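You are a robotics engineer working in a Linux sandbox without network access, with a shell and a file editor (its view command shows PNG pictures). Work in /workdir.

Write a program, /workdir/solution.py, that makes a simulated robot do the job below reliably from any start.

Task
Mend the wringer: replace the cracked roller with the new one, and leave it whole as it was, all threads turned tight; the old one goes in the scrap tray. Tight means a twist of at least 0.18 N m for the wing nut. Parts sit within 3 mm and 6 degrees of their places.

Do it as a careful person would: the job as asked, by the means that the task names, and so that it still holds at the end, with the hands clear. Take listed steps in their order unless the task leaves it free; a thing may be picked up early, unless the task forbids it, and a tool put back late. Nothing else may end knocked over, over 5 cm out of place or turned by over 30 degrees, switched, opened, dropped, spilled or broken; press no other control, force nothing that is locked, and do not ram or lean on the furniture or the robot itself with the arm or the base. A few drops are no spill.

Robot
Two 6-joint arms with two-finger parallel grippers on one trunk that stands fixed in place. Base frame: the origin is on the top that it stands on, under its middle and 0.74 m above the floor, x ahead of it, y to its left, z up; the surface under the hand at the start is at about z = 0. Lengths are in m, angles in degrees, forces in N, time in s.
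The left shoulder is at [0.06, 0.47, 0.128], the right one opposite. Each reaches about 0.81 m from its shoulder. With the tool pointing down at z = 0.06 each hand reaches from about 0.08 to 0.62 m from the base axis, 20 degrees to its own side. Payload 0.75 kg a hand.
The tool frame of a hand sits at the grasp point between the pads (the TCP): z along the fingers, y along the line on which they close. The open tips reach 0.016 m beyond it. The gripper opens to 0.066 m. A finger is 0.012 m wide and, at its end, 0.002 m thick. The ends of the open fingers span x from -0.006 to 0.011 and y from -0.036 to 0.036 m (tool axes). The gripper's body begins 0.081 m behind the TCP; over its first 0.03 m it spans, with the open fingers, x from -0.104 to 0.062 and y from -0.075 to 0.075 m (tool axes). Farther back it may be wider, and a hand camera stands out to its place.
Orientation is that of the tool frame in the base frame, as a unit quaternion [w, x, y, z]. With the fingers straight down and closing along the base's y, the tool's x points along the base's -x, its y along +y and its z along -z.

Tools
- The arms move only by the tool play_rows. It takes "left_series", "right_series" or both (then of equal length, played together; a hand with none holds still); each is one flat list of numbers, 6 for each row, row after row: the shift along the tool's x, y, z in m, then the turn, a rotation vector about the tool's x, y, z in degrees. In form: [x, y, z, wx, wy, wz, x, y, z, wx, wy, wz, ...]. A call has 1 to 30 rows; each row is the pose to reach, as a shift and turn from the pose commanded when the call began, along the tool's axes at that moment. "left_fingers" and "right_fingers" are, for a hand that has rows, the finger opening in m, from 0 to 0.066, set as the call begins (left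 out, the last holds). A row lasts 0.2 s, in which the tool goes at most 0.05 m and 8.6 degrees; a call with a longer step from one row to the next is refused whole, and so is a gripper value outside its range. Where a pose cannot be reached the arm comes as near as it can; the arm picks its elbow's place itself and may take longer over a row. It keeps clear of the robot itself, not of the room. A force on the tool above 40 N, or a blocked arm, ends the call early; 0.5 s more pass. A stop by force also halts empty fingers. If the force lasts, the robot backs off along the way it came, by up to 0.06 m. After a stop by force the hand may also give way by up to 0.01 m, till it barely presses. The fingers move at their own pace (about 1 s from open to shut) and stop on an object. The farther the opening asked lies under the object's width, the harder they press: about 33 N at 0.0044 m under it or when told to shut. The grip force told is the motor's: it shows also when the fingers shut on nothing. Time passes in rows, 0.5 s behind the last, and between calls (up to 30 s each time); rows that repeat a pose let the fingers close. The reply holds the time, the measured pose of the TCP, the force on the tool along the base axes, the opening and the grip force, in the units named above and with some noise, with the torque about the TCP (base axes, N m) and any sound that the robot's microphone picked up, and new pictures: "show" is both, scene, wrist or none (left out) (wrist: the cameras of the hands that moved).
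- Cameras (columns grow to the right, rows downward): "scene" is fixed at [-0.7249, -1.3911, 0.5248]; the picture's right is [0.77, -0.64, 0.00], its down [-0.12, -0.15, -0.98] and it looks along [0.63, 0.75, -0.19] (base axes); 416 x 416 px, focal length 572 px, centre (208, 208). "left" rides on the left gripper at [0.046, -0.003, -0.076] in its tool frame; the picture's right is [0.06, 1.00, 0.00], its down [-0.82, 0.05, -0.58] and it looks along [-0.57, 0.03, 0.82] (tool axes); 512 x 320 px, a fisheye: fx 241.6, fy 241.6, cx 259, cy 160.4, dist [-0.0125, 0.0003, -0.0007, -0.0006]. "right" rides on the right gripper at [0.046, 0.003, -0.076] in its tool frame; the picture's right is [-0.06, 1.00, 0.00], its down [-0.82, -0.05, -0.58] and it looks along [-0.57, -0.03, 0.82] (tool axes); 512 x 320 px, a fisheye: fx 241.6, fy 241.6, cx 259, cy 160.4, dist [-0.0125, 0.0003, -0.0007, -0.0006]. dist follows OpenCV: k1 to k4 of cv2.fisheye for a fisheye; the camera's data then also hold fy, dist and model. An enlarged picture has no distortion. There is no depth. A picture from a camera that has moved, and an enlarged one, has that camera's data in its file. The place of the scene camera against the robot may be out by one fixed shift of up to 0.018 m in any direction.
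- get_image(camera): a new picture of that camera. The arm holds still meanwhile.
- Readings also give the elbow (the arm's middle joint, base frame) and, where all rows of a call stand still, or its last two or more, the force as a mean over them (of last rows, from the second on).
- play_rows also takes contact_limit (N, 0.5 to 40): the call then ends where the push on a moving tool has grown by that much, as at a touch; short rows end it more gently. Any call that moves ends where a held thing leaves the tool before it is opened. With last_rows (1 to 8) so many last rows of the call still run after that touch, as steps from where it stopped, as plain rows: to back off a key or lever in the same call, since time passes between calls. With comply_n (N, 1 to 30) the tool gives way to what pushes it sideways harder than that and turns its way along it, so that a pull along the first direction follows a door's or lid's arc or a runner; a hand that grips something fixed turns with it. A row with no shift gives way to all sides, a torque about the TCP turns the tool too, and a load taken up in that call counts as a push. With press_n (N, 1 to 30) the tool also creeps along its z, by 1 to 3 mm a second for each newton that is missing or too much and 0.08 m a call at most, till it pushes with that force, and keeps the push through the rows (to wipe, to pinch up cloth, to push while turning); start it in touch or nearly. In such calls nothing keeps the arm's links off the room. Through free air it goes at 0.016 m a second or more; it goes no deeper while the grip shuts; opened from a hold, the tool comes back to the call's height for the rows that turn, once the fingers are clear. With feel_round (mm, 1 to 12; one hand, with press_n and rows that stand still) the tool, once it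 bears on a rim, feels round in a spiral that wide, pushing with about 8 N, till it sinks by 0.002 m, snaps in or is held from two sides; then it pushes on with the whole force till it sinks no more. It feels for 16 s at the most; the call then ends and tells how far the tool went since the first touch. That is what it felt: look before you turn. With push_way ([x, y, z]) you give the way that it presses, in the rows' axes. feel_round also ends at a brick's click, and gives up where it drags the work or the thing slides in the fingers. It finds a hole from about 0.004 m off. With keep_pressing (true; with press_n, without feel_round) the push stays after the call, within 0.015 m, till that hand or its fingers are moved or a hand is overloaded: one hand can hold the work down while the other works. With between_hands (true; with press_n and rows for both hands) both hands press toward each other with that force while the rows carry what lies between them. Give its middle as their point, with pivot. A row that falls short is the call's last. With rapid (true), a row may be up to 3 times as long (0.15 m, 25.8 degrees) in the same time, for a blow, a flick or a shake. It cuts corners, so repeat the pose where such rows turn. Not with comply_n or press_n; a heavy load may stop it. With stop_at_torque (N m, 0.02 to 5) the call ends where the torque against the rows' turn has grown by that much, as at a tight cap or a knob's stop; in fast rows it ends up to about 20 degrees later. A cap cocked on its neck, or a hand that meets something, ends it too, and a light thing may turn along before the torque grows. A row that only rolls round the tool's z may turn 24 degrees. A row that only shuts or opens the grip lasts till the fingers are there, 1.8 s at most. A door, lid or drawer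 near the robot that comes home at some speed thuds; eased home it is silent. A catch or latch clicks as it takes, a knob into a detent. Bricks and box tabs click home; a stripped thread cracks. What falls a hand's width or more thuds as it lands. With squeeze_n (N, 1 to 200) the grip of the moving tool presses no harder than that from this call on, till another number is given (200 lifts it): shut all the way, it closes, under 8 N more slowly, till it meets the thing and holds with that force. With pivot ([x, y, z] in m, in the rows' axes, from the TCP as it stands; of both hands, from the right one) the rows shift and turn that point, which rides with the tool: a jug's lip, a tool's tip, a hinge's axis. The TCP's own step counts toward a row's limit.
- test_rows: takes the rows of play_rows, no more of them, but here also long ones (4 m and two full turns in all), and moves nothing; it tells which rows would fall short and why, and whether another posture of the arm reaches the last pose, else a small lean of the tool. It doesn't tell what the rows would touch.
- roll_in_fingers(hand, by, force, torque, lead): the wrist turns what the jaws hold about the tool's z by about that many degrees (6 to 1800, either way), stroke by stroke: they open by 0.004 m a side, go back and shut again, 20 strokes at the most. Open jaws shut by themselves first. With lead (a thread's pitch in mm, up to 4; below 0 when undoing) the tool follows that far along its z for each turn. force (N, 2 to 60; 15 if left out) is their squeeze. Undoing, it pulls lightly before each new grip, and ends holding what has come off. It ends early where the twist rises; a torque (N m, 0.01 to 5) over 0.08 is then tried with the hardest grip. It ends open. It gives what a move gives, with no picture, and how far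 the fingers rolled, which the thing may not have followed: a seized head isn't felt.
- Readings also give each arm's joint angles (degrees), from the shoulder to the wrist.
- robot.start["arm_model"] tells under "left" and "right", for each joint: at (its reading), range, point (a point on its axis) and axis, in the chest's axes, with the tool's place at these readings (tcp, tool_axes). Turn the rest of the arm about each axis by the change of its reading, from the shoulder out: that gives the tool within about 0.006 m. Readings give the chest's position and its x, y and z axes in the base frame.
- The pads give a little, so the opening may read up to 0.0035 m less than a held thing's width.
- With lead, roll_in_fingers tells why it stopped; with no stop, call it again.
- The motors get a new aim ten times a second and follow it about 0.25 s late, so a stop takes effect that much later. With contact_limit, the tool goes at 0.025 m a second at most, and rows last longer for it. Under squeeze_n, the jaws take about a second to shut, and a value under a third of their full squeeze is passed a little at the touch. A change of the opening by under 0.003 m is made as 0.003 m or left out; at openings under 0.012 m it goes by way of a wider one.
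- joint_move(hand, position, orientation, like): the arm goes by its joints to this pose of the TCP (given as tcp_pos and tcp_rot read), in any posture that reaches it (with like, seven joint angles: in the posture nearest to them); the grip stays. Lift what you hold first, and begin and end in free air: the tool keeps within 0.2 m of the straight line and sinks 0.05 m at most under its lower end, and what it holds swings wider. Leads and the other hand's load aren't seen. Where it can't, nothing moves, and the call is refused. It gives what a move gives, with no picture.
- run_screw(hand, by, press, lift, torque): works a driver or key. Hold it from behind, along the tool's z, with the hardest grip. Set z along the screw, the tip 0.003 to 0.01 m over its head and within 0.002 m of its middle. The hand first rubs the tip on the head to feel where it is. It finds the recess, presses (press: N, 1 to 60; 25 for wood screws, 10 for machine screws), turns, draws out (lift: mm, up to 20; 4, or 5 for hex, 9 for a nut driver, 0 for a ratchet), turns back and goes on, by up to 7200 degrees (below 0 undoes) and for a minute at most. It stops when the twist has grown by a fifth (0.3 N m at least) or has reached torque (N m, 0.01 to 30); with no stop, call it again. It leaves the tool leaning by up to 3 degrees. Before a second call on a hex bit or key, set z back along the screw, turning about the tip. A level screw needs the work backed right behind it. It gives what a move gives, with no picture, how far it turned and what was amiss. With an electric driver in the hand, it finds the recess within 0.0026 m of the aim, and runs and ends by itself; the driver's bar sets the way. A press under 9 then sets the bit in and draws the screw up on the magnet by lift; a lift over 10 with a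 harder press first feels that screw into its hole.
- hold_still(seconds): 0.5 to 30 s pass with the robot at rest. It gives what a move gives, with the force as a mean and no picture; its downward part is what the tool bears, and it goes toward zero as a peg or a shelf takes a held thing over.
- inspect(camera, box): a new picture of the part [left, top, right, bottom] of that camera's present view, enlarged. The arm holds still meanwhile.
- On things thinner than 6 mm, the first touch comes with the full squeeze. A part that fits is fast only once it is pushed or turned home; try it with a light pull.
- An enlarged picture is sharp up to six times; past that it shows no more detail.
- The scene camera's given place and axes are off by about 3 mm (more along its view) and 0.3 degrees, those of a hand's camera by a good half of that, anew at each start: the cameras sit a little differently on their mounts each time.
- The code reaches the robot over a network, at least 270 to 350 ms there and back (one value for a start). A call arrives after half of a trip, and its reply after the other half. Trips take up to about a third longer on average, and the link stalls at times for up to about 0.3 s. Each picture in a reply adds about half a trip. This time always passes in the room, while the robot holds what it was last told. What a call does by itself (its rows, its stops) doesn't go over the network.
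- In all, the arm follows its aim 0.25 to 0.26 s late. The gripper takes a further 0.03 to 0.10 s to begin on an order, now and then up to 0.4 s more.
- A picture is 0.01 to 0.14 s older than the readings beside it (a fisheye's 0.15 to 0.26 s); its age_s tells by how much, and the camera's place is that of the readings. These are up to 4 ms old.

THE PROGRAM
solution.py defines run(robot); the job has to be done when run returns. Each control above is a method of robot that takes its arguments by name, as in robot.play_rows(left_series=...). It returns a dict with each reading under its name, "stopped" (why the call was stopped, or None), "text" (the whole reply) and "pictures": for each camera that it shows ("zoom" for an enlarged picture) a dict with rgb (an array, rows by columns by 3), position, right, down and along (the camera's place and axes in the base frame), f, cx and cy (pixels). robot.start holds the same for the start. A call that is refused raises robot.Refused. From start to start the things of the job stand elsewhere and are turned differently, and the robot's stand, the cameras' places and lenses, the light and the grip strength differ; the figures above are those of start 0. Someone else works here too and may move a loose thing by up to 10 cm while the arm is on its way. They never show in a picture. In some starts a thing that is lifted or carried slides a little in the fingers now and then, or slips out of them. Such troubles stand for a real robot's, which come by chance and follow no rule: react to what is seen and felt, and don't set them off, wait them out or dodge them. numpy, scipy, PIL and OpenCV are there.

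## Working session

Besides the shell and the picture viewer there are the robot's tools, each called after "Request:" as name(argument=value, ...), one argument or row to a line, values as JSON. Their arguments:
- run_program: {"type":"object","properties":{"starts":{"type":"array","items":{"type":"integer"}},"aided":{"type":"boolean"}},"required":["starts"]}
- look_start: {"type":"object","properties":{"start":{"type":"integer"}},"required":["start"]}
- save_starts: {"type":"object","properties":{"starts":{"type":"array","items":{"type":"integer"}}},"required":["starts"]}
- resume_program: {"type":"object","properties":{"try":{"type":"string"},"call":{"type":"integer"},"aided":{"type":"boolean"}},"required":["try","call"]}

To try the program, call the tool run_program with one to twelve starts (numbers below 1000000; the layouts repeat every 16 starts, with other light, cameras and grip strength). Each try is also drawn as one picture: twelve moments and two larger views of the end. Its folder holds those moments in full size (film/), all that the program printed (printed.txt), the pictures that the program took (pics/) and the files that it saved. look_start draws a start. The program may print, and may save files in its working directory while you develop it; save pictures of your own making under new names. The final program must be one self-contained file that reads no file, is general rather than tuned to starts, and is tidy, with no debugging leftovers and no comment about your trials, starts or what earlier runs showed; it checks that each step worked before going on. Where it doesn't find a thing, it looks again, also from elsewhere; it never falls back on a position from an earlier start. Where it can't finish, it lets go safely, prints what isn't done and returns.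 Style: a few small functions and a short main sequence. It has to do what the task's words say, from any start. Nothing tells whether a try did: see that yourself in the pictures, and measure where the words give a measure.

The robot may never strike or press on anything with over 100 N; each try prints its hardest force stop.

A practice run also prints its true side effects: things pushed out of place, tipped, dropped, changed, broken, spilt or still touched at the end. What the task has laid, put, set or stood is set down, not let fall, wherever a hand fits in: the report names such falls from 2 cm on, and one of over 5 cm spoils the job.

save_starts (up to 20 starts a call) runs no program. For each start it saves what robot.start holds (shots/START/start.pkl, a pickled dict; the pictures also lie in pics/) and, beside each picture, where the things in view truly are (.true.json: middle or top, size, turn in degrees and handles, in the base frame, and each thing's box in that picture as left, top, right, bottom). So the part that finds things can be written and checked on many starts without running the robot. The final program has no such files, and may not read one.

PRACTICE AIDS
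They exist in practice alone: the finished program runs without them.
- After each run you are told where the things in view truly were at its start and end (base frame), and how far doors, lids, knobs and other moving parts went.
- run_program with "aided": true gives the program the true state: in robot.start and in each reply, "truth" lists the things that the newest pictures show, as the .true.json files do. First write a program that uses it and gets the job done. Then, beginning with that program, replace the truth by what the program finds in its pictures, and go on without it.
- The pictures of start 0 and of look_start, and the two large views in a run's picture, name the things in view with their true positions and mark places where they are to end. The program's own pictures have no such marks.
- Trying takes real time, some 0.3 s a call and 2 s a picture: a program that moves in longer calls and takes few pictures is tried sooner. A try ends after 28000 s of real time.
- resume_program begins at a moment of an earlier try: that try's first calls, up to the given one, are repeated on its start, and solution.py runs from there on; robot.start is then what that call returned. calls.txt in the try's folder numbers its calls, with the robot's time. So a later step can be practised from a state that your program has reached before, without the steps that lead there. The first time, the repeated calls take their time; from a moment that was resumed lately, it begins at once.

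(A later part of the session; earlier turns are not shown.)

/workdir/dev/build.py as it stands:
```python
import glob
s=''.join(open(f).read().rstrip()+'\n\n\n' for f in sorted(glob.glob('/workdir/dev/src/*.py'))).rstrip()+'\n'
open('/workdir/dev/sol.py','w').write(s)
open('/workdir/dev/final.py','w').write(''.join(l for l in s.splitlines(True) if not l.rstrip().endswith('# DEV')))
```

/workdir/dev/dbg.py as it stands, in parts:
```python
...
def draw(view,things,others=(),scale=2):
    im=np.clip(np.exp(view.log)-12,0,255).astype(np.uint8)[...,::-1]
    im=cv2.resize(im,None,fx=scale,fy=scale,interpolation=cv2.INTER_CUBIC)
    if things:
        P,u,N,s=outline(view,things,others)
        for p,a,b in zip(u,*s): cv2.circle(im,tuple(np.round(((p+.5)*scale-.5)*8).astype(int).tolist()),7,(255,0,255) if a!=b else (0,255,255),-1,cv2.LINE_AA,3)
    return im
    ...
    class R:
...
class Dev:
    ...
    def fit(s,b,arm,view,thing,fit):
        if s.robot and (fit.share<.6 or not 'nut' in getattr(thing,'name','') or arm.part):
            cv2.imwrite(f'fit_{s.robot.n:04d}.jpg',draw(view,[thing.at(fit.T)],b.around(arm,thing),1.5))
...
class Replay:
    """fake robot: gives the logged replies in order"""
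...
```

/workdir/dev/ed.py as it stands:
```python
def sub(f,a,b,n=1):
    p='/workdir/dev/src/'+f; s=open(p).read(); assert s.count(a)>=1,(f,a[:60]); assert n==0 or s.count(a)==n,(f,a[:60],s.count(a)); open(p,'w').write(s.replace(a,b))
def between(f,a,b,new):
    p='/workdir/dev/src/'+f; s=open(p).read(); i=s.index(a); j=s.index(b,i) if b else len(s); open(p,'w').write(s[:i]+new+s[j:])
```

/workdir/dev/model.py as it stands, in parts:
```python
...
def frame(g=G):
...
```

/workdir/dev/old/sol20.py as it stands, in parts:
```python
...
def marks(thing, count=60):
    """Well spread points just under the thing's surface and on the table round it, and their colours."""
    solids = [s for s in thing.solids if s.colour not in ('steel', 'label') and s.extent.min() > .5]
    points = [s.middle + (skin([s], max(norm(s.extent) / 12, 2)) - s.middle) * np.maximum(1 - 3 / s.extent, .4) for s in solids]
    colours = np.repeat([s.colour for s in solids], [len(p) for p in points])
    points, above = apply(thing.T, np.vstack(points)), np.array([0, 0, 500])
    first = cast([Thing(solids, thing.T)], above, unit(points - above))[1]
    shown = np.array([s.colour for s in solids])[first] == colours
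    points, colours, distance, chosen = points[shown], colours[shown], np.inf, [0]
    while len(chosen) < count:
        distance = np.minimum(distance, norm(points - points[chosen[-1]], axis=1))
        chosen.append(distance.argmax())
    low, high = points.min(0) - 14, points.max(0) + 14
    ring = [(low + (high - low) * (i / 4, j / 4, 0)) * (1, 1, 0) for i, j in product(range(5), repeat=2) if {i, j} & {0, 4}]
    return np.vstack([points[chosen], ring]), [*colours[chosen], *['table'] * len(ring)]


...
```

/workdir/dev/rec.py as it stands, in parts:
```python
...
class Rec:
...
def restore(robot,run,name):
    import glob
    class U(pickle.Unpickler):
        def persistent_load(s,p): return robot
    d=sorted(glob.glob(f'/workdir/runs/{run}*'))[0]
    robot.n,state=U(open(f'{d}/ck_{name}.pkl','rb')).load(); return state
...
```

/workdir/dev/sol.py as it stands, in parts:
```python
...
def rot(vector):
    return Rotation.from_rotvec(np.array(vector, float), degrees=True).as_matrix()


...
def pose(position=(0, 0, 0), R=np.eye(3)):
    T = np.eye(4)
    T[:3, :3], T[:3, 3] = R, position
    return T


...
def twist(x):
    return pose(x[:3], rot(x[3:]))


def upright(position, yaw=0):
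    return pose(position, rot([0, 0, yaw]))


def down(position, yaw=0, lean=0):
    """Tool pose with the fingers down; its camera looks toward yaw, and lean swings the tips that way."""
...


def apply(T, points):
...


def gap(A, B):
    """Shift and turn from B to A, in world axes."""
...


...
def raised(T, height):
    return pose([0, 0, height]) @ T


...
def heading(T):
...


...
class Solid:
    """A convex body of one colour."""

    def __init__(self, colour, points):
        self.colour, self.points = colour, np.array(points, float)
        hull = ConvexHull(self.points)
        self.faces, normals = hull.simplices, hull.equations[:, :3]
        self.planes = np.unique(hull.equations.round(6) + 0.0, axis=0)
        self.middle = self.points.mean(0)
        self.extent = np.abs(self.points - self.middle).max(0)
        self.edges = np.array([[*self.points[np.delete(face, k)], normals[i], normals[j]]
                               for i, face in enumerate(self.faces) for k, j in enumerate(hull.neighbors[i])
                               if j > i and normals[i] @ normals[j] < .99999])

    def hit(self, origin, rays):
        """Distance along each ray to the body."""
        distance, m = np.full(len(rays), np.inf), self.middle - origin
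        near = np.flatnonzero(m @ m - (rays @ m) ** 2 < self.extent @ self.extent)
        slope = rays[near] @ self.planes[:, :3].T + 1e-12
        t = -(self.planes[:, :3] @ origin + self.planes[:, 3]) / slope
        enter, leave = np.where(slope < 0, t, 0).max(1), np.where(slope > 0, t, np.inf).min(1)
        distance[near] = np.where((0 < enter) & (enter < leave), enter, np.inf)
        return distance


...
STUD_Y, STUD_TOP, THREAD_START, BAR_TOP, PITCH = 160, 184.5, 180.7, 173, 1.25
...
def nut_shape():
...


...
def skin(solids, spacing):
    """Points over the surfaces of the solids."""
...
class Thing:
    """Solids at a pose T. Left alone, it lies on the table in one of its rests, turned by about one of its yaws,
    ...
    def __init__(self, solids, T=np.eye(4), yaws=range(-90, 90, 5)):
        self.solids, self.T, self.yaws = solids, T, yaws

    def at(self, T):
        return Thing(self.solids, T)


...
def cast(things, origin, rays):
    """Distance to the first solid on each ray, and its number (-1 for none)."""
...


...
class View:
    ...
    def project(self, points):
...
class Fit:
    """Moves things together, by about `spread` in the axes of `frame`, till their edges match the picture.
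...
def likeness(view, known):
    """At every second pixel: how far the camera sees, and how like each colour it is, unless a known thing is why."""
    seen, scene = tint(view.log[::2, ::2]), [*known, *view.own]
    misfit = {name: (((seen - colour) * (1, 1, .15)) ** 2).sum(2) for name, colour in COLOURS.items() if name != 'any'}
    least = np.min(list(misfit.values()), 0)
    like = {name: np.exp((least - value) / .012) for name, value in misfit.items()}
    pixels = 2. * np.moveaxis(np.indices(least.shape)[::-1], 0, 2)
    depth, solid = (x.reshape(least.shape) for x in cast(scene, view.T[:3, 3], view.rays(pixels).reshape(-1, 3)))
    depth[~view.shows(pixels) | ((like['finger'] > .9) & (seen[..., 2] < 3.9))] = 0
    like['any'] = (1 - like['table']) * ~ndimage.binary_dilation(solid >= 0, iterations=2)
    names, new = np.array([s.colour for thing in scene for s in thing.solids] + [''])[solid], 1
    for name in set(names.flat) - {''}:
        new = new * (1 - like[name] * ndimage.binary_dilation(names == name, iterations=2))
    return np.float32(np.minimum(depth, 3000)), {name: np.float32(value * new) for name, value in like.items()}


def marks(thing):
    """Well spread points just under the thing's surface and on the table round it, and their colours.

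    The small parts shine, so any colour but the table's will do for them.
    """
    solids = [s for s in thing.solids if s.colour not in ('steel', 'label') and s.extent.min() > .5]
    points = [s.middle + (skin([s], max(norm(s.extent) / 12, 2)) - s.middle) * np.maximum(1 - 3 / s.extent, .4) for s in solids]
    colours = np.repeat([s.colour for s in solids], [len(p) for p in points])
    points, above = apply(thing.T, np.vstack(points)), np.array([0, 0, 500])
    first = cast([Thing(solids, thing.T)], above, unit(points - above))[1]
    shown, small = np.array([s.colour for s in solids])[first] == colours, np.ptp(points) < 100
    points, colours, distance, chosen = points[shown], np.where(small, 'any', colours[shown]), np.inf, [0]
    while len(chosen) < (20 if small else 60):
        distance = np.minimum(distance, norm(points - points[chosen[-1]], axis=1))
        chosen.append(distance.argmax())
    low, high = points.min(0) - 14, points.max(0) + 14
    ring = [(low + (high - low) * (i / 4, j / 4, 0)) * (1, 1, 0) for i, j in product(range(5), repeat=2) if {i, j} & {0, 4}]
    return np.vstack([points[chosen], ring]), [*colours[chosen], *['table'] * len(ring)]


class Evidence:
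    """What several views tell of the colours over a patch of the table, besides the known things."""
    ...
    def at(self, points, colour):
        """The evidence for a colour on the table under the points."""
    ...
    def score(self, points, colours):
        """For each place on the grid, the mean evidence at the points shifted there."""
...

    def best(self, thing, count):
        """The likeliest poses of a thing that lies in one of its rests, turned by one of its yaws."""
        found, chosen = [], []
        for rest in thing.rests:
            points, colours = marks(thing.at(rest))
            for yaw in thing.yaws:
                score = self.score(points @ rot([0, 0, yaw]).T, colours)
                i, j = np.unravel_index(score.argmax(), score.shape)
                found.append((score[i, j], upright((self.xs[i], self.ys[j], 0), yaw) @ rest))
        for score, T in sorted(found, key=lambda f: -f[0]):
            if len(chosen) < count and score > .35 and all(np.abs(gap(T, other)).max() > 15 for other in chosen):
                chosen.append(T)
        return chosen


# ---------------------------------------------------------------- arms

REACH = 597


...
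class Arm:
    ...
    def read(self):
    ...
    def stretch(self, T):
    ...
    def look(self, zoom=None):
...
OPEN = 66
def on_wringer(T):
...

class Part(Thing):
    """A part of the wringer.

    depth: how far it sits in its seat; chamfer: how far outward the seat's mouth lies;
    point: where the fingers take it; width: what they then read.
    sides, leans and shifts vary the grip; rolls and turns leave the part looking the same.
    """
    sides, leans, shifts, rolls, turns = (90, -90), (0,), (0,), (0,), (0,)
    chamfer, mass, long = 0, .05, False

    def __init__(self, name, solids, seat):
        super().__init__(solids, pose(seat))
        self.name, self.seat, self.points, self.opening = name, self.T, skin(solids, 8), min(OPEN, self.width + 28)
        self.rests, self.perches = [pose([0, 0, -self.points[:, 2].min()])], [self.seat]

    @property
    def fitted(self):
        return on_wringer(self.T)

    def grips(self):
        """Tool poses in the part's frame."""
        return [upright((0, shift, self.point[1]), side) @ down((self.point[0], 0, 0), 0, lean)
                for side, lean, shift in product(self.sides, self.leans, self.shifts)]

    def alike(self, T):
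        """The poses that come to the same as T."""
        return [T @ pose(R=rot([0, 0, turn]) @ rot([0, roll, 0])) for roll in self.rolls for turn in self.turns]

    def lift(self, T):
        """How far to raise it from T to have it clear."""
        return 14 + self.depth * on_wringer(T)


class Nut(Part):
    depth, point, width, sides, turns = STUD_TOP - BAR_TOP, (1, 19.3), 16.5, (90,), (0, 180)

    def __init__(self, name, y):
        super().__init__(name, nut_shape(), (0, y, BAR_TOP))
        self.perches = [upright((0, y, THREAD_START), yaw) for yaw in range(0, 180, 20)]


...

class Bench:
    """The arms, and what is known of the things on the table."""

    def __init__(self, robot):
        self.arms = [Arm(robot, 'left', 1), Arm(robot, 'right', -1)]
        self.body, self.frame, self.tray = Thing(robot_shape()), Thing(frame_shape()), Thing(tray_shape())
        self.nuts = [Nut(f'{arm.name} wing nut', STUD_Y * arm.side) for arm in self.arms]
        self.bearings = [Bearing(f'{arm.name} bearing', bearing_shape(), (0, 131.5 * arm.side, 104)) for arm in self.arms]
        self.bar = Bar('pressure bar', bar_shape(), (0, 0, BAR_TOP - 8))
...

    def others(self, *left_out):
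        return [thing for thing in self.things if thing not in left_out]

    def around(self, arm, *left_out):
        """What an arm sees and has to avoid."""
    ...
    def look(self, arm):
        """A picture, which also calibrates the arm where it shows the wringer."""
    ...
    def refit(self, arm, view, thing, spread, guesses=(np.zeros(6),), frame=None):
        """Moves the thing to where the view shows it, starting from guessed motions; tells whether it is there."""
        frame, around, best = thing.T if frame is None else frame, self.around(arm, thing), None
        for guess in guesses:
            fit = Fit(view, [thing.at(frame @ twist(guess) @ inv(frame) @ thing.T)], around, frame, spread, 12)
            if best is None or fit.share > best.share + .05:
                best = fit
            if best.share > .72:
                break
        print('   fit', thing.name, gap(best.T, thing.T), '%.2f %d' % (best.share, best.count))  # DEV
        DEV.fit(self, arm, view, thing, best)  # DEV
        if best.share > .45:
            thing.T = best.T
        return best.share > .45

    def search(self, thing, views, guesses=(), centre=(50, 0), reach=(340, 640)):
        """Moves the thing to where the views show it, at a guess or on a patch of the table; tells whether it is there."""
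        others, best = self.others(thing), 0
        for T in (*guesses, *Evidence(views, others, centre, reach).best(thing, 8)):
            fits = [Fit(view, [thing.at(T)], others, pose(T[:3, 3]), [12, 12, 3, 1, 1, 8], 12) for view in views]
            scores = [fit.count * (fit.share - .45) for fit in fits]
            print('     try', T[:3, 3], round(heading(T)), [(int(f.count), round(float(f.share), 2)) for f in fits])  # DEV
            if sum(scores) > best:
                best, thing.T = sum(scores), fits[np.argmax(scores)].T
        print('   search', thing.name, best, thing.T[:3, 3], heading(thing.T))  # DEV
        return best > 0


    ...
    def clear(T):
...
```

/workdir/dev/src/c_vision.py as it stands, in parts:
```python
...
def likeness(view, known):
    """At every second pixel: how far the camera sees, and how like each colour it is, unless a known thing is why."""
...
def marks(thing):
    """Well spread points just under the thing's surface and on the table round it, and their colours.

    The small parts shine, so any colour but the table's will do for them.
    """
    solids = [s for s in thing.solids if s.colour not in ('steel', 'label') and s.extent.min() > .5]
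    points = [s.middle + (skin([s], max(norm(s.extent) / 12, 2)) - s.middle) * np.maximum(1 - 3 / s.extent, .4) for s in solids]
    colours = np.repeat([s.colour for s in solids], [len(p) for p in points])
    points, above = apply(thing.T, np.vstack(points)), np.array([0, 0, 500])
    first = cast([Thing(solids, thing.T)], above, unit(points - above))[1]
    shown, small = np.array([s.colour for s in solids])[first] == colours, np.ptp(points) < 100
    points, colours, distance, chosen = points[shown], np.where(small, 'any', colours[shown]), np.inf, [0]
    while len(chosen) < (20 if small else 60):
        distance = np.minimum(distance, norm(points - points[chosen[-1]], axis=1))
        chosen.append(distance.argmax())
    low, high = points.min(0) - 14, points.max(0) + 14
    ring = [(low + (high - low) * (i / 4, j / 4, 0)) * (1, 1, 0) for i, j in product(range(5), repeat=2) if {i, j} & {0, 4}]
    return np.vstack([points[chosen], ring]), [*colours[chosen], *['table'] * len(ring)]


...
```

```bash
cd /workdir/dev; cat > e1.py <<'E'
from ed import *
# ---- vision
sub('c_vision.py',"""    like['any'] = (1 - like['table']) * ~ndimage.binary_dilation(solid >= 0, iterations=2)
    names, new = np.array([s.colour for thing in scene for s in thing.solids] + [''])[solid], 1
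    for name in set(names.flat) - {''}:
        new = new * (1 - like[name] * ndimage.binary_dilation(names == name, iterations=2))
    return np.float32(np.minimum(depth, 3000)), {name: np.float32(value * new) for name, value in like.items()}
""","""    floors = np.array([s.floor for thing in scene for s in thing.solids] + [True])[solid]
    like['any'] = (1 - like['table']) * ndimage.binary_erosion(floors, iterations=2)
    names, new = np.array([s.colour for thing in scene for s in thing.solids] + [''])[solid], 1
    for name in set(names.flat) - {''}:
        new = new * (1 - like[name] * ndimage.binary_dilation(names == name, iterations=2))
    like = {name: np.float32(value * new) for name, value in like.items()}
    return np.float32(np.minimum(depth, 3000)), {**like, 'none': 1 - like['any']}
""")
sub('c_vision.py',"""    The small parts shine, so any colour but the table's will do for them.
""","""    The small parts shine, so any colour but that of what they lie on will do for them.
""")
sub('c_vision.py',"""    shown, small = np.array([s.colour for s in solids])[first] == colours, np.ptp(points) < 100
    points, colours, distance, chosen = points[shown], np.where(small, 'any', colours[shown]), np.inf, [0]
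    while len(chosen) < (20 if small else 60):""","""    shown = np.array([s.colour for s in solids])[first] == colours
    points, colours, distance, chosen = points[shown], np.where(thing.small, 'any', colours[shown]), np.inf, [0]
    while len(chosen) < (20 if thing.small else 60):""")
sub('c_vision.py',"*['table'] * len(ring)]","*['none' if thing.small else 'table'] * len(ring)]")
between('c_vision.py',"    def best(self, thing, count):",None,'''    def best(self, thing, count):
        """The likeliest poses of a thing that lies in one of its rests; for a small one, at each of three places."""
        poses, scores, chosen = [], [], []
        for rest in thing.rests:
            points, colours = marks(thing.at(rest))
            poses += [upright((0, 0, 0), yaw) @ rest for yaw in thing.yaws]
            scores += [self.score(points @ rot([0, 0, yaw]).T, colours).ravel() for yaw in thing.yaws]
        scores, grid = np.array(scores), np.array(list(product(self.xs, self.ys, [0])))
        for _ in range(3 if thing.small else 1):
            near = np.flatnonzero(norm(grid - grid[scores.max(0).argmax()], axis=1) < (30 if thing.small else np.inf))
            limit = len(chosen) + count
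            for k in np.argsort(-scores[:, near].max(1)):
                place = near[scores[k, near].argmax()]
                T = pose(grid[place]) @ poses[k]
                if len(chosen) < limit and scores[k, place] > .35 and all(np.abs(gap(T, other)).max() > 15 for other in chosen):
                    chosen.append(T)
            scores[:, near] = 0
        return chosen
''')
sub('b_shapes.py',"""        self.edges = np""","""        self.floor = colour != 'paper' and self.points[:, 2].min() == 0 and self.points[:, 2].max() < 9
        self.edges = np""")
sub('b_shapes.py','''"""A convex body of one colour."""''','''"""A convex body of one colour; a floor is one that small things may fall onto."""''')
sub('b_shapes.py',"""        self.solids, self.T, self.yaws = solids, T, yaws
""","""        self.solids, self.T, self.yaws = solids, T, yaws
        self.small = max(solid.extent.max() for solid in solids) < 30
""")
# ---- parts
between('e_bench.py',"class Part(Thing):","class Bench:",'''class Part(Thing):
    """A part of the wringer.

    depth: how far it sits in its seat; chamfer: how far outward the seat's mouth lies;
    point: where the fingers take it; width: what they then read.
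    sides, leans and shifts vary the grip; rolls and turns leave the part looking the same.
    falls: the spins and tilts with which it may lie on its side; waist: where the fingers then take it.
    """
    sides, leans, shifts, rolls, turns, falls = (90, -90), (0,), (0,), (0,), (0,), ()
    chamfer, mass = 0, .05

    def __init__(self, name, solids, seat):
        super().__init__(solids, pose(seat))
        self.name, self.seat, self.points, self.opening = name, self.T, skin(solids, 8), min(OPEN, self.width + 28)
        self.rests = [self.resting(np.eye(3)), *(self.resting(rot([0, tilt * s, 0]) @ rot([0, 0, spin]))
                                                  for spin, tilt in self.falls for s in (1, -1))]
        self.perches = [self.seat]

    def resting(self, R):
        """The pose, turned by R, in which it touches the table round the origin."""
        points = self.points @ R.T
        return pose(-(points.min(0) + points.max(0) * (1, 1, 0)) / (2, 2, 1), R)

    @property
    def fitted(self):
        return on_wringer(self.T)

    @property
    def toppled(self):
        return self.small and self.T[2, 2] < .7

    def grips(self):
        """Tool poses in the part's frame."""
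        if not self.toppled:
            return [upright((0, shift, self.point[1]), side) @ down((self.point[0], 0, 0), 0, lean)
                    for side, lean, shift in product(self.sides, self.leans, self.shifts)]
        waist, grips = apply(self.T, (0, 0, self.waist)), []
        height = waist[2] - apply(self.T, self.points)[:, 2].min() - .5
        yaw = np.degrees(np.arctan2(self.T[1, 2], self.T[0, 2]))
        for lean in (45, 35, 0):
            tips = pose([-3, 0, (height - 5 * np.sin(np.radians(lean))) / np.cos(np.radians(lean)) - 16])
            grips += [inv(self.T) @ tool @ tips for tool in (down(waist, yaw, -lean), down(waist, yaw + 180, lean))]
        return grips

    def alike(self, T):
        """The poses that come to the same as T."""
        return [T] if self.toppled else [T @ pose(R=rot([0, 0, turn]) @ rot([0, roll, 0]))
                                         for roll in self.rolls for turn in self.turns]

    def lift(self, T):
        """How far to raise it from T to have it clear."""
        return 14 + self.depth * on_wringer(T)


class Nut(Part):
    depth, point, width, sides, turns = STUD_TOP - BAR_TOP, (2, 19), 45, (0,), (0, 180)
    falls, waist = ((0, 118), (15, 90), (-15, 90)), 12

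    def __init__(self, name, y):
        super().__init__(name, nut_shape(), (0, y, BAR_TOP))
        self.perches = [upright((0, y, THREAD_START), yaw) for yaw in range(0, 180, 20)]


class Bar(Part):
    depth, point, width, leans, mass = STUD_TOP - BAR_TOP + 16, (2.5, 12), 33.3, (0, 10, -10, 20, -20), .15


class Bearing(Part):
    depth, chamfer, point, width, leans = 23.5, .6, (2.5, 47), 16.5, (0, 10, -10)
    falls, waist = ((0, 90), (90, 90)), 40


class Roller(Part):
    depth, point, width, mass = 30.5, (1, 3), 44, .45
    sides, leans, shifts = (90,), (0, 10, -10, 20, -20), (0, 12, -12, 24, -24)
    rolls, turns = (0, 10, -10, 20, -20, 30, -30), (0, 180)


''')
sub('e_bench.py',"""    def others(self, *left_out):""","""    def nearest(self, T):
        return min(self.arms, key=lambda arm: arm.stretch(down(T[:3, 3])))

    def holder(self, part):
        return next((arm for arm in self.arms if arm.part is part), None)

    def others(self, *left_out):""")
between('e_bench.py',"        frame, around, best = thing.T","        print('   fit'","""        frame, around, fits = upright(thing.T[:3, 3], heading(thing.T)) if frame is None else frame, self.around(arm, thing), []
        for guess in guesses:
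            if not fits or fits[0].share < .7:
                fits.append(Fit(view, [thing.at(frame @ twist(guess) @ inv(frame) @ thing.T)], around, frame, spread, 12))
        best = max(fits, key=lambda fit: fit.share + .1 * (fit is fits[0]))
""")
sub('e_bench.py',"'%.2f %d' % (best.share, best.count))  # DEV","'%.2f %d' % (best.share, best.count), *['%.2f' % f.share for f in fits[:9] if len(fits) > 1])  # DEV")
between('e_bench.py',"        others, best = self.others(thing), 0","            print('     try'","""        others, best = self.others(thing), 0
        for T in (*guesses, *(on_floor(T, others) for T in Evidence(views, others, centre, reach).best(thing, 8))):
            fits = [Fit(view, [thing.at(T)], others, pose(T[:3, 3]), [12, 12, 3, 1, 1, 8], 12) for view in views]
            scores = [fit.count * (fit.share - .45) for fit in fits]
""")
sub('e_bench.py',"""class Part(Thing):""",'''def on_floor(T, things):
    """The pose T, raised from the table onto the floor of a thing where there is one."""
    depth = cast(things, np.array([*T[:2, 3], 9]), np.array([[0, 0, -1]]))[0][0]
    return raised(T, max(0, 9 - depth))


class Part(Thing):''')
sub('e_bench.py',"print('     try', T[:3, 3], round(heading(T)),","print('     try', T[:3, 3], T[:3, 2], round(heading(T)),")
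E
python3 e1.py; cp sol.py old/sol21b.py; python3 build.py; cat > t25.py <<'E'
"""offline: search on the glance views after a slip"""
import sys,pickle,time
from dbg import *
import importlib.util
def fresh(run,k):
    """bench with new classes, state from an old checkpoint"""
    rb=Rec.__new__(Rec); rb.r=None; o=restore(rb,run,str(k)); rp=Replay('/workdir/runs/'+run); b=Bench(rp)
    for a,oa in zip(b.arms,o.arms):
        for key,v in vars(oa).items():
            if key not in('part','robot'): setattr(a,key,v)
    new={getattr(t,'name',''):t for t in [*b.nuts,*b.bearings,b.bar,b.old,b.new,b.tray]}
    shapes={2:leaflet_shape,3:cradle_shape}
    b.things=[b.body,b.frame]; b.body.T=o.body.T
    for t in o.things[2:]:
        n=new.get(t.name) or Thing(shapes[len(t.solids)]()); n.T=t.T; b.things.append(n)
    b.bare=o.bare; b.reserved={b.new:b.new,b.bar:b.bar.at(o.reserved[o.bar].T)}
    return b,rp,rb.n
def views_at(b,L,ns):
    class F:
        def __getattr__(s,k): return lambda **kw: s.r
    f=F(); out=[]
    for e in L:
        if 'left_tcp_pos' in e['r']:
            for a in b.arms: a.reply=e['r']; a.robot=f
        if e['n'] in ns and e['name'] in('get_image','inspect'):
            a=b.arms[e['kw']['camera']=='right']; f.r=e['r']
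            out.append(b.look(a) if e['name']=='get_image' else a.look(e['kw']['box']))
    return out
if __name__=='__main__':
    ims=[]
    for run,k,n,get,c in (('021_start23',5,323,lambda b:b.bearings[1],(122,-221)),('021_start25',2,250,lambda b:b.nuts[1],(-8,-258)),('021_start30',11,548,lambda b:b.nuts[0],(-58,356))):
        b,rp,_=fresh(run,k); p=get(b); ns=[e['n'] for e in rp.L if e['n']>n and e['name']=='get_image'][:2]
        V=views_at(b,rp.L,ns); t=time.time(); b.search(p,V,(),c,(280,280)); print(run,time.time()-t,p.T[:3,2])
        for v in V:
            u=(v.project(p.T[:3,3])*4).astype(int); im=np.pad(draw(v,[p],b.others(p),4),((200,200),(200,200),(0,0))); ims.append(im[u[1]+60:u[1]+340,u[0]+60:u[0]+340])
    grid(ims,6,h=210)
E
rm -f m.png; python3 t25.py | cut -c1-130
```

```text
   cal right 2 [0. 0. 0. 0. 0. 0.] 0.00 0
   cal right 1 [ 1.18 -0.37  0.86  0.13  0.33  0.1 ] 0.73 206
     try [ 171.   -267.52   12.  ] [-0.5   0.87  0.  ] -60 [(58, 0.33), (64, 0.5)]
     try [ 176.52 -262.     12.  ] [-0.87  0.5   0.  ] -30 [(50, 0.24), (54, 0.33)]
     try [ 159.09 -243.7    12.  ] [ 0.57 -0.82  0.  ] -55 [(43, 0.44), (50, 0.54)]
     try [ 166. -257.    0.] [0. 0. 1.] -60 [(51, 0.41), (56, 0.62)]
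     try [ 155.48 -248.     12.  ] [ 0.87 -0.5   0.  ] -30 [(40, 0.4), (45, 0.33)]
     try [ 156. -253.   10.] [1. 0. 0.] 45 [(52, 0.13), (49, 0.27)]
     try [ 179.9  -254.73   12.  ] [-1.   -0.09  0.  ] 5 [(63, 0.21), (51, 0.24)]
     try [ 152.1  -255.27   12.  ] [1.   0.09 0.  ] 5 [(43, 0.26), (46, 0.35)]
     try [ 159.62 -250.62   10.  ] [ 0.71 -0.71  0.  ] 0 [(48, 0.52), (53, 0.6)]
     try [ 163.27 -247.89   12.  ] [ 0.26 -0.97  0.  ] -75 [(41, 0.34), (43, 0.49)]
     try [ 163.27 -247.89   10.  ] [ 0.26 -0.97  0.  ] -30 [(42, 0.29), (52, 0.33)]
     try [ 159.48 -252.     10.  ] [ 0.87 -0.5   0.  ] 15 [(41, 0.54), (50, 0.3)]
     try [ 172.27 -247.1    10.  ] [-0.09 -1.    0.  ] 130 [(41, 0.32), (45, 0.31)]
     try [ 172.27 -247.1    12.  ] [-0.09 -1.    0.  ] 85 [(47, 0.32), (51, 0.29)]
     try [ 165.57 -257.89   10.  ] [0.94 0.34 0.  ] 65 [(50, 0.28), (58, 0.59)]
     try [ 178.89 -248.57   12.  ] [-0.34 -0.94  0.  ] 70 [(56, 0.21), (61, 0.2)]
     try [ -42. -201.    0.] [0. 0. 1.] 5 [(0, 0.0), (47, 0.19)]
     try [ -42. -201.    0.] [0. 0. 1.] -40 [(0, 0.0), (49, 0.24)]
     try [ -42. -201.    0.] [0. 0. 1.] -55 [(0, 0.0), (45, 0.33)]
     try [ -42. -201.    0.] [0. 0. 1.] -75 [(0, 0.0), (40, 0.3)]
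     try [ -42. -205.    0.] [0. 0. 1.] -15 [(0, 0.0), (50, 0.24)]
     try [ -55.61 -200.49   12.  ] [ 0.98 -0.17  0.  ] -10 [(0, 0.0), (50, 0.24)]
     try [ -32.39 -205.51   12.  ] [-0.98  0.17  0.  ] -10 [(0, 0.0), (48, 0.19)]
     try [ -56.52 -196.     12.  ] [ 0.87 -0.5   0.  ] -30 [(0, 0.0), (50, 0.14)]
   search right bearing 11.55 [ 155.03 -245.75    9.69] 26.805783399735194
021_start23 2.47131609916687 [ 0.67 -0.74  0.  ]
   cal right 1 [-0.1  -0.15  0.67 -0.01  0.05 -0.02] 0.82 126
   cal right 1 [-0.2  -0.03  0.13  0.01  0.08 -0.05] 0.76 266
     try [ -49.37 -310.79    9.41] [-0.64  0.77  0.  ] -50 [(45, 0.82), (25, 0.96)]
     try [ -48.49 -310.06    9.36] [-0.64  0.77  0.  ] -50 [(43, 0.74), (23, 0.96)]
     try [ -51.42 -311.46   12.87] [-0.57  0.68 -0.47] -50 [(37, 0.7), (22, 0.5)]
     try [ -46.16 -306.09   12.91] [-0.72  0.51 -0.47] -35 [(34, 0.53), (21, 0.76)]
     try [ -47.32 -308.78    9.42] [-0.82  0.57  0.  ] -35 [(42, 0.69), (26, 0.77)]
     try [ -46.66 -307.84    9.38] [-0.82  0.57  0.  ] -35 [(38, 0.76), (23, 0.83)]
     try [ -56.   -302.      0.38] [0. 0. 1.] -55 [(45, 0.2), (27, 0.26)]
     try [ -52.  -302.     0.4] [0. 0. 1.] -40 [(48, 0.25), (26, 0.27)]
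     try [  14.47 -195.09    8.89] [ 0.09 -1.    0.  ] -85 [(41, 0.2), (36, 0.14)]
     try [  15.4  -195.52    8.99] [-0.26 -0.97  0.  ] 75 [(42, 0.17), (36, 0.08)]
     try [   7.61 -194.99    8.99] [ 0.09 -1.    0.  ] -85 [(48, 0.17), (36, 0.11)]
     try [  11.7  -195.86    8.89] [ 0.34 -0.94  0.  ] -70 [(39, 0.18), (35, 0.09)]
     try [  13.24 -194.98   12.47] [-0.15 -0.87 -0.47] 80 [(40, 0.17), (43, 0.14)]
     try [  10.58 -197.96   12.47] [ 0.15 -0.87 -0.47] -80 [(43, 0.09), (45, 0.11)]
     try [  13.35 -195.07    8.94] [-0.17 -0.98  0.  ] 80 [(44, 0.18), (39, 0.13)]
     try [  15.56 -195.83   12.47] [-0.44 -0.76 -0.47] 60 [(34, 0.26), (43, 0.07)]
     try [-152. -450.    0.] [0. 0. 1.] -25 [(26, 0.38), (0, 0.0)]
     try [-156.06 -446.49    8.99] [ 0.77 -0.64  0.  ] -40 [(28, 0.14), (0, 0.0)]
     try [-157.73 -448.84    8.99] [ 0.91 -0.42  0.  ] -25 [(27, 0.11), (0, 0.0)]
     try [-145.   -450.57    8.99] [-1.  0.  0.] 0 [(20, 0.15), (0, 0.0)]
     try [-159.   -449.43    8.99] [1. 0. 0.] 0 [(27, 0.04), (0, 0.0)]
     try [-145.   -449.43    8.94] [-1.  0.  0.] 0 [(26, 0.15), (0, 0.0)]
     try [-152. -458.    0.] [0. 0. 1.] -10 [(34, 0.09), (0, 0.0)]
     try [-144.9  -450.62   12.47] [-0.88  0.08 -0.47] -5 [(21, 0.1), (0, 0.0)]
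   search right wing nut 29.499999999999996 [ -48.63 -311.01    9.32] -48.99385523848524
021_start25 2.698220729827881 [-0.66  0.75 -0.  ]
   cal left 1 [-0.04  0.59 -0.23  0.09  0.04  0.13] 0.88 336
   cal left 1 [-0.49  0.33  0.14  0.03 -0.   -0.03] 0.76 174
     try [-29.4  404.55  12.47] [ 0.8   0.37 -0.47] 25 [(36, 0.92), (37, 0.92)]
     try [-22. 408.   0.] [0. 0. 1.] 30 [(46, 0.41), (43, 0.53)]
     try [-31.73 402.84   8.89] [0.91 0.42 0.  ] 25 [(44, 0.57), (43, 0.53)]
     try [-31.81 402.99   8.99] [0.87 0.5  0.  ] 30 [(42, 0.52), (47, 0.53)]
     try [-28.25 398.75  12.47] [ 0.68  0.57 -0.47] 40 [(38, 0.5), (37, 0.84)]
     try [-26.18 396.62   8.99] [0.71 0.71 0.  ] 45 [(49, 0.43), (44, 0.57)]
     try [-22. 408.   0.] [0. 0. 1.] 10 [(40, 0.33), (40, 0.3)]
     try [-32.73 409.53   8.89] [0.98 0.17 0.  ] 10 [(44, 0.52), (44, 0.55)]
     try [ 42.   296.     7.74] [0. 0. 1.] -5 [(35, 0.17), (16, 0.4)]
     try [ 26.57 285.    16.73] [-0.  1.  0.] -90 [(37, 0.51), (34, 0.47)]
     try [ 27.53 289.27  16.77] [0.17 0.98 0.  ] 80 [(34, 0.32), (36, 0.22)]
     try [ 31.24 307.02  12.47] [-0.15 -0.87 -0.47] 80 [(20, 0.3), (15, 0.35)]
     try [ 33.4  306.48   8.99] [-0.26 -0.97  0.  ] 75 [(25, 0.24), (25, 0.44)]
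     try [ 32.3  306.77   8.94] [-0.26 -0.97  0.  ] 75 [(25, 0.08), (16, 0.35)]
     try [ 49.01 283.61  16.7 ] [-1.    0.09  0.  ] -5 [(44, 0.27), (17, 0.35)]
     try [ 52.14 287.7   16.73] [-0.94  0.34  0.  ] -20 [(32, 0.31), (22, 0.45)]
     try [-186.   280.     8.1] [0. 0. 1.] 80 [(35, 0.2), (0, 0.0)]
     try [-200.11  287.88   12.47] [ 0.23 -0.85 -0.47] -75 [(21, 0.19), (0, 0.0)]
     try [-186.   280.     8.1] [0. 0. 1.] -85 [(31, 0.32), (0, 0.0)]
     try [-190.39  291.01    8.99] [ 0.09 -1.    0.  ] -85 [(32, 0.22), (0, 0.0)]
     try [-194.57  291.      8.89] [ 0. -1.  0.] -90 [(25, 0.28), (0, 0.0)]
     try [-186.    284.      8.09] [0. 0. 1.] -70 [(31, 0.42), (0, 0.0)]
     try [-193.38  291.1    12.47] [-0.08 -0.88 -0.47] 85 [(19, 0.4), (0, 0.0)]
     try [-182.6   290.48    8.99] [-0.26 -0.97  0.  ] 75 [(22, 0.55), (0, 0.0)]
   search left wing nut 34.15 [-29.49 403.42  12.19] 26.454109530655394
021_start30 2.57478666305542 [ 0.79  0.39 -0.47]
```

View /workdir/dev/m.png

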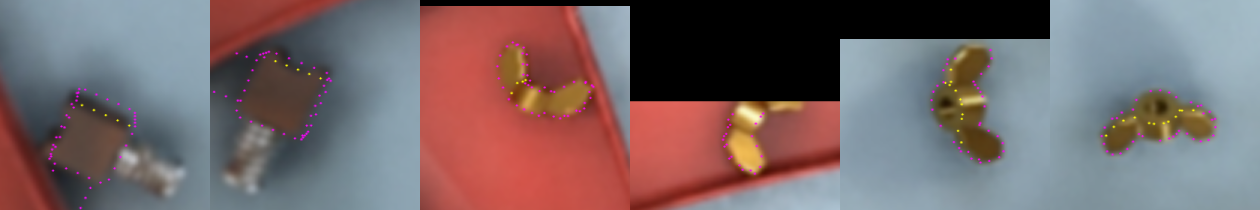

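```bash
cd /workdir/dev; cat > e2.py <<'E'
from ed import *
sub('c_vision.py',"""    solids = [s for s in thing.solids if s.colour not in ('steel', 'label') and s.extent.min() > .5]""","""    solids = [s for s in thing.solids if (thing.small or s.colour not in ('steel', 'label')) and s.extent.min() > .5]""")
E
python3 e2.py; python3 build.py; rm -f m.png; python3 t25.py | cut -c1-130 | head -12; python3 - <<'E'
from t25 import *
b,rp,_=fresh('021_start23',5); p=b.bearings[1]
ns=[e['n'] for e in rp.L if e['n']>323 and e['name']=='get_image'][:2]
V=views_at(b,rp.L,ns); b.search(p,V,(),(122,-221),(280,280))
ims=[]
for v in V:
    u=(v.project(p.T[:3,3])*6).astype(int); im=np.pad(draw(v,[p],b.others(p),6),((300,300),(300,300),(0,0))); ims.append(im[u[1]+50:u[1]+550,u[0]+50:u[0]+550])
    d,l=likeness(v,b.others(p)); im=cv2.resize((l['any']*255).astype(np.uint8),None,fx=12,fy=12); im=np.pad(im,300); ims.append(cv2.cvtColor(im[u[1]+50:u[1]+550,u[0]+50:u[0]+550],cv2.COLOR_GRAY2BGR))
grid(ims,4,h=300)
E
```

```text
   cal right 2 [0. 0. 0. 0. 0. 0.] 0.00 0
   cal right 1 [ 1.18 -0.37  0.86  0.13  0.33  0.1 ] 0.73 206
     try [ 151.48 -262.     10.  ] [0.87 0.5  0.  ] 75 [(60, 0.68), (60, 0.67)]
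     try [ 151.48 -262.     12.  ] [0.87 0.5  0.  ] 30 [(47, 0.53), (54, 0.52)]
     try [ 155.62 -267.38   12.  ] [0.71 0.71 0.  ] 45 [(52, 0.6), (54, 0.56)]
     try [ 155.62 -267.38   10.  ] [0.71 0.71 0.  ] 90 [(61, 0.64), (59, 0.69)]
     try [ 162. -253.    0.] [0. 0. 1.] 45 [(57, 0.51), (46, 0.57)]
     try [ 162. -257.    0.] [0. 0. 1.] 30 [(51, 0.45), (50, 0.52)]
     try [ 162. -257.    0.] [0. 0. 1.] -60 [(51, 0.41), (56, 0.61)]
     try [ 166. -253.    0.] [0. 0. 1.] 85 [(53, 0.38), (54, 0.28)]
     try [ -28.89 -207.73   12.  ] [-0.97  0.26  0.  ] -15 [(0, 0.0), (50, 0.24)]
     try [ -59.11 -198.27   12.  ] [ 0.97 -0.26  0.  ] -15 [(0, 0.0), (48, 0.21)]
   cal right 2 [0. 0. 0. 0. 0. 0.] 0.00 0
   cal right 1 [ 1.18 -0.37  0.86  0.13  0.33  0.1 ] 0.73 206
     try [ 151.48 -262.     10.  ] [0.87 0.5  0.  ] 75 [(60, 0.68), (60, 0.67)]
     try [ 151.48 -262.     12.  ] [0.87 0.5  0.  ] 30 [(47, 0.53), (54, 0.52)]
     try [ 155.62 -267.38   12.  ] [0.71 0.71 0.  ] 45 [(52, 0.6), (54, 0.56)]
     try [ 155.62 -267.38   10.  ] [0.71 0.71 0.  ] 90 [(61, 0.64), (59, 0.69)]
     try [ 162. -253.    0.] [0. 0. 1.] 45 [(57, 0.51), (46, 0.57)]
     try [ 162. -257.    0.] [0. 0. 1.] 30 [(51, 0.45), (50, 0.52)]
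     try [ 162. -257.    0.] [0. 0. 1.] -60 [(51, 0.41), (56, 0.61)]
     try [ 166. -253.    0.] [0. 0. 1.] 85 [(53, 0.38), (54, 0.28)]
     try [ -28.89 -207.73   12.  ] [-0.97  0.26  0.  ] -15 [(0, 0.0), (50, 0.24)]
     try [ -59.11 -198.27   12.  ] [ 0.97 -0.26  0.  ] -15 [(0, 0.0), (48, 0.21)]
     try [ -28.1  -198.73   12.  ] [-1.   -0.09  0.  ] 5 [(0, 0.0), (41, 0.32)]
     try [ -42. -201.    0.] [0. 0. 1.] 5 [(0, 0.0), (47, 0.19)]
     try [ -28.39 -205.51   10.  ] [-0.98  0.17  0.  ] 35 [(0, 0.0), (45, 0.27)]
     try [ -55.9  -203.27   12.  ] [1.   0.09 0.  ] 5 [(0, 0.0), (38, 0.34)]
     try [ -34.08 -209.71   12.  ] [-0.77  0.64  0.  ] -40 [(0, 0.0), (31, 0.26)]
     try [ -38. -201.    0.] [0. 0. 1.] -25 [(0, 0.0), (43, 0.19)]
     try [ 170.71 -253.08   10.  ] [-0.64 -0.77  0.  ] 95 [(48, 0.67), (52, 0.58)]
     try [ 171.3  -254.09   10.  ] [-0.82 -0.57  0.  ] 80 [(51, 0.61), (56, 0.7)]
     try [ 172.38 -254.62   12.  ] [-0.71 -0.71  0.  ] 45 [(55, 0.6), (52, 0.58)]
     try [ 155.27 -251.89   12.  ] [ 0.26 -0.97  0.  ] -75 [(42, 0.26), (44, 0.43)]
     try [ 169.56 -250.01   12.  ] [-0.91 -0.42  0.  ] 25 [(50, 0.5), (58, 0.43)]
     try [ 170.89 -252.57   10.  ] [-0.34 -0.94  0.  ] 115 [(51, 0.27), (47, 0.28)]
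     try [ 171.61 -256.49   12.  ] [-0.98 -0.17  0.  ] 10 [(57, 0.32), (51, 0.25)]
     try [ 158.51 -247.39   12.  ] [-0.17 -0.98  0.  ] 80 [(48, 0.19), (51, 0.24)]
   search right bearing 26.999999999999996 [ 152.03 -266.03    9.95] 14.031663496814932
```

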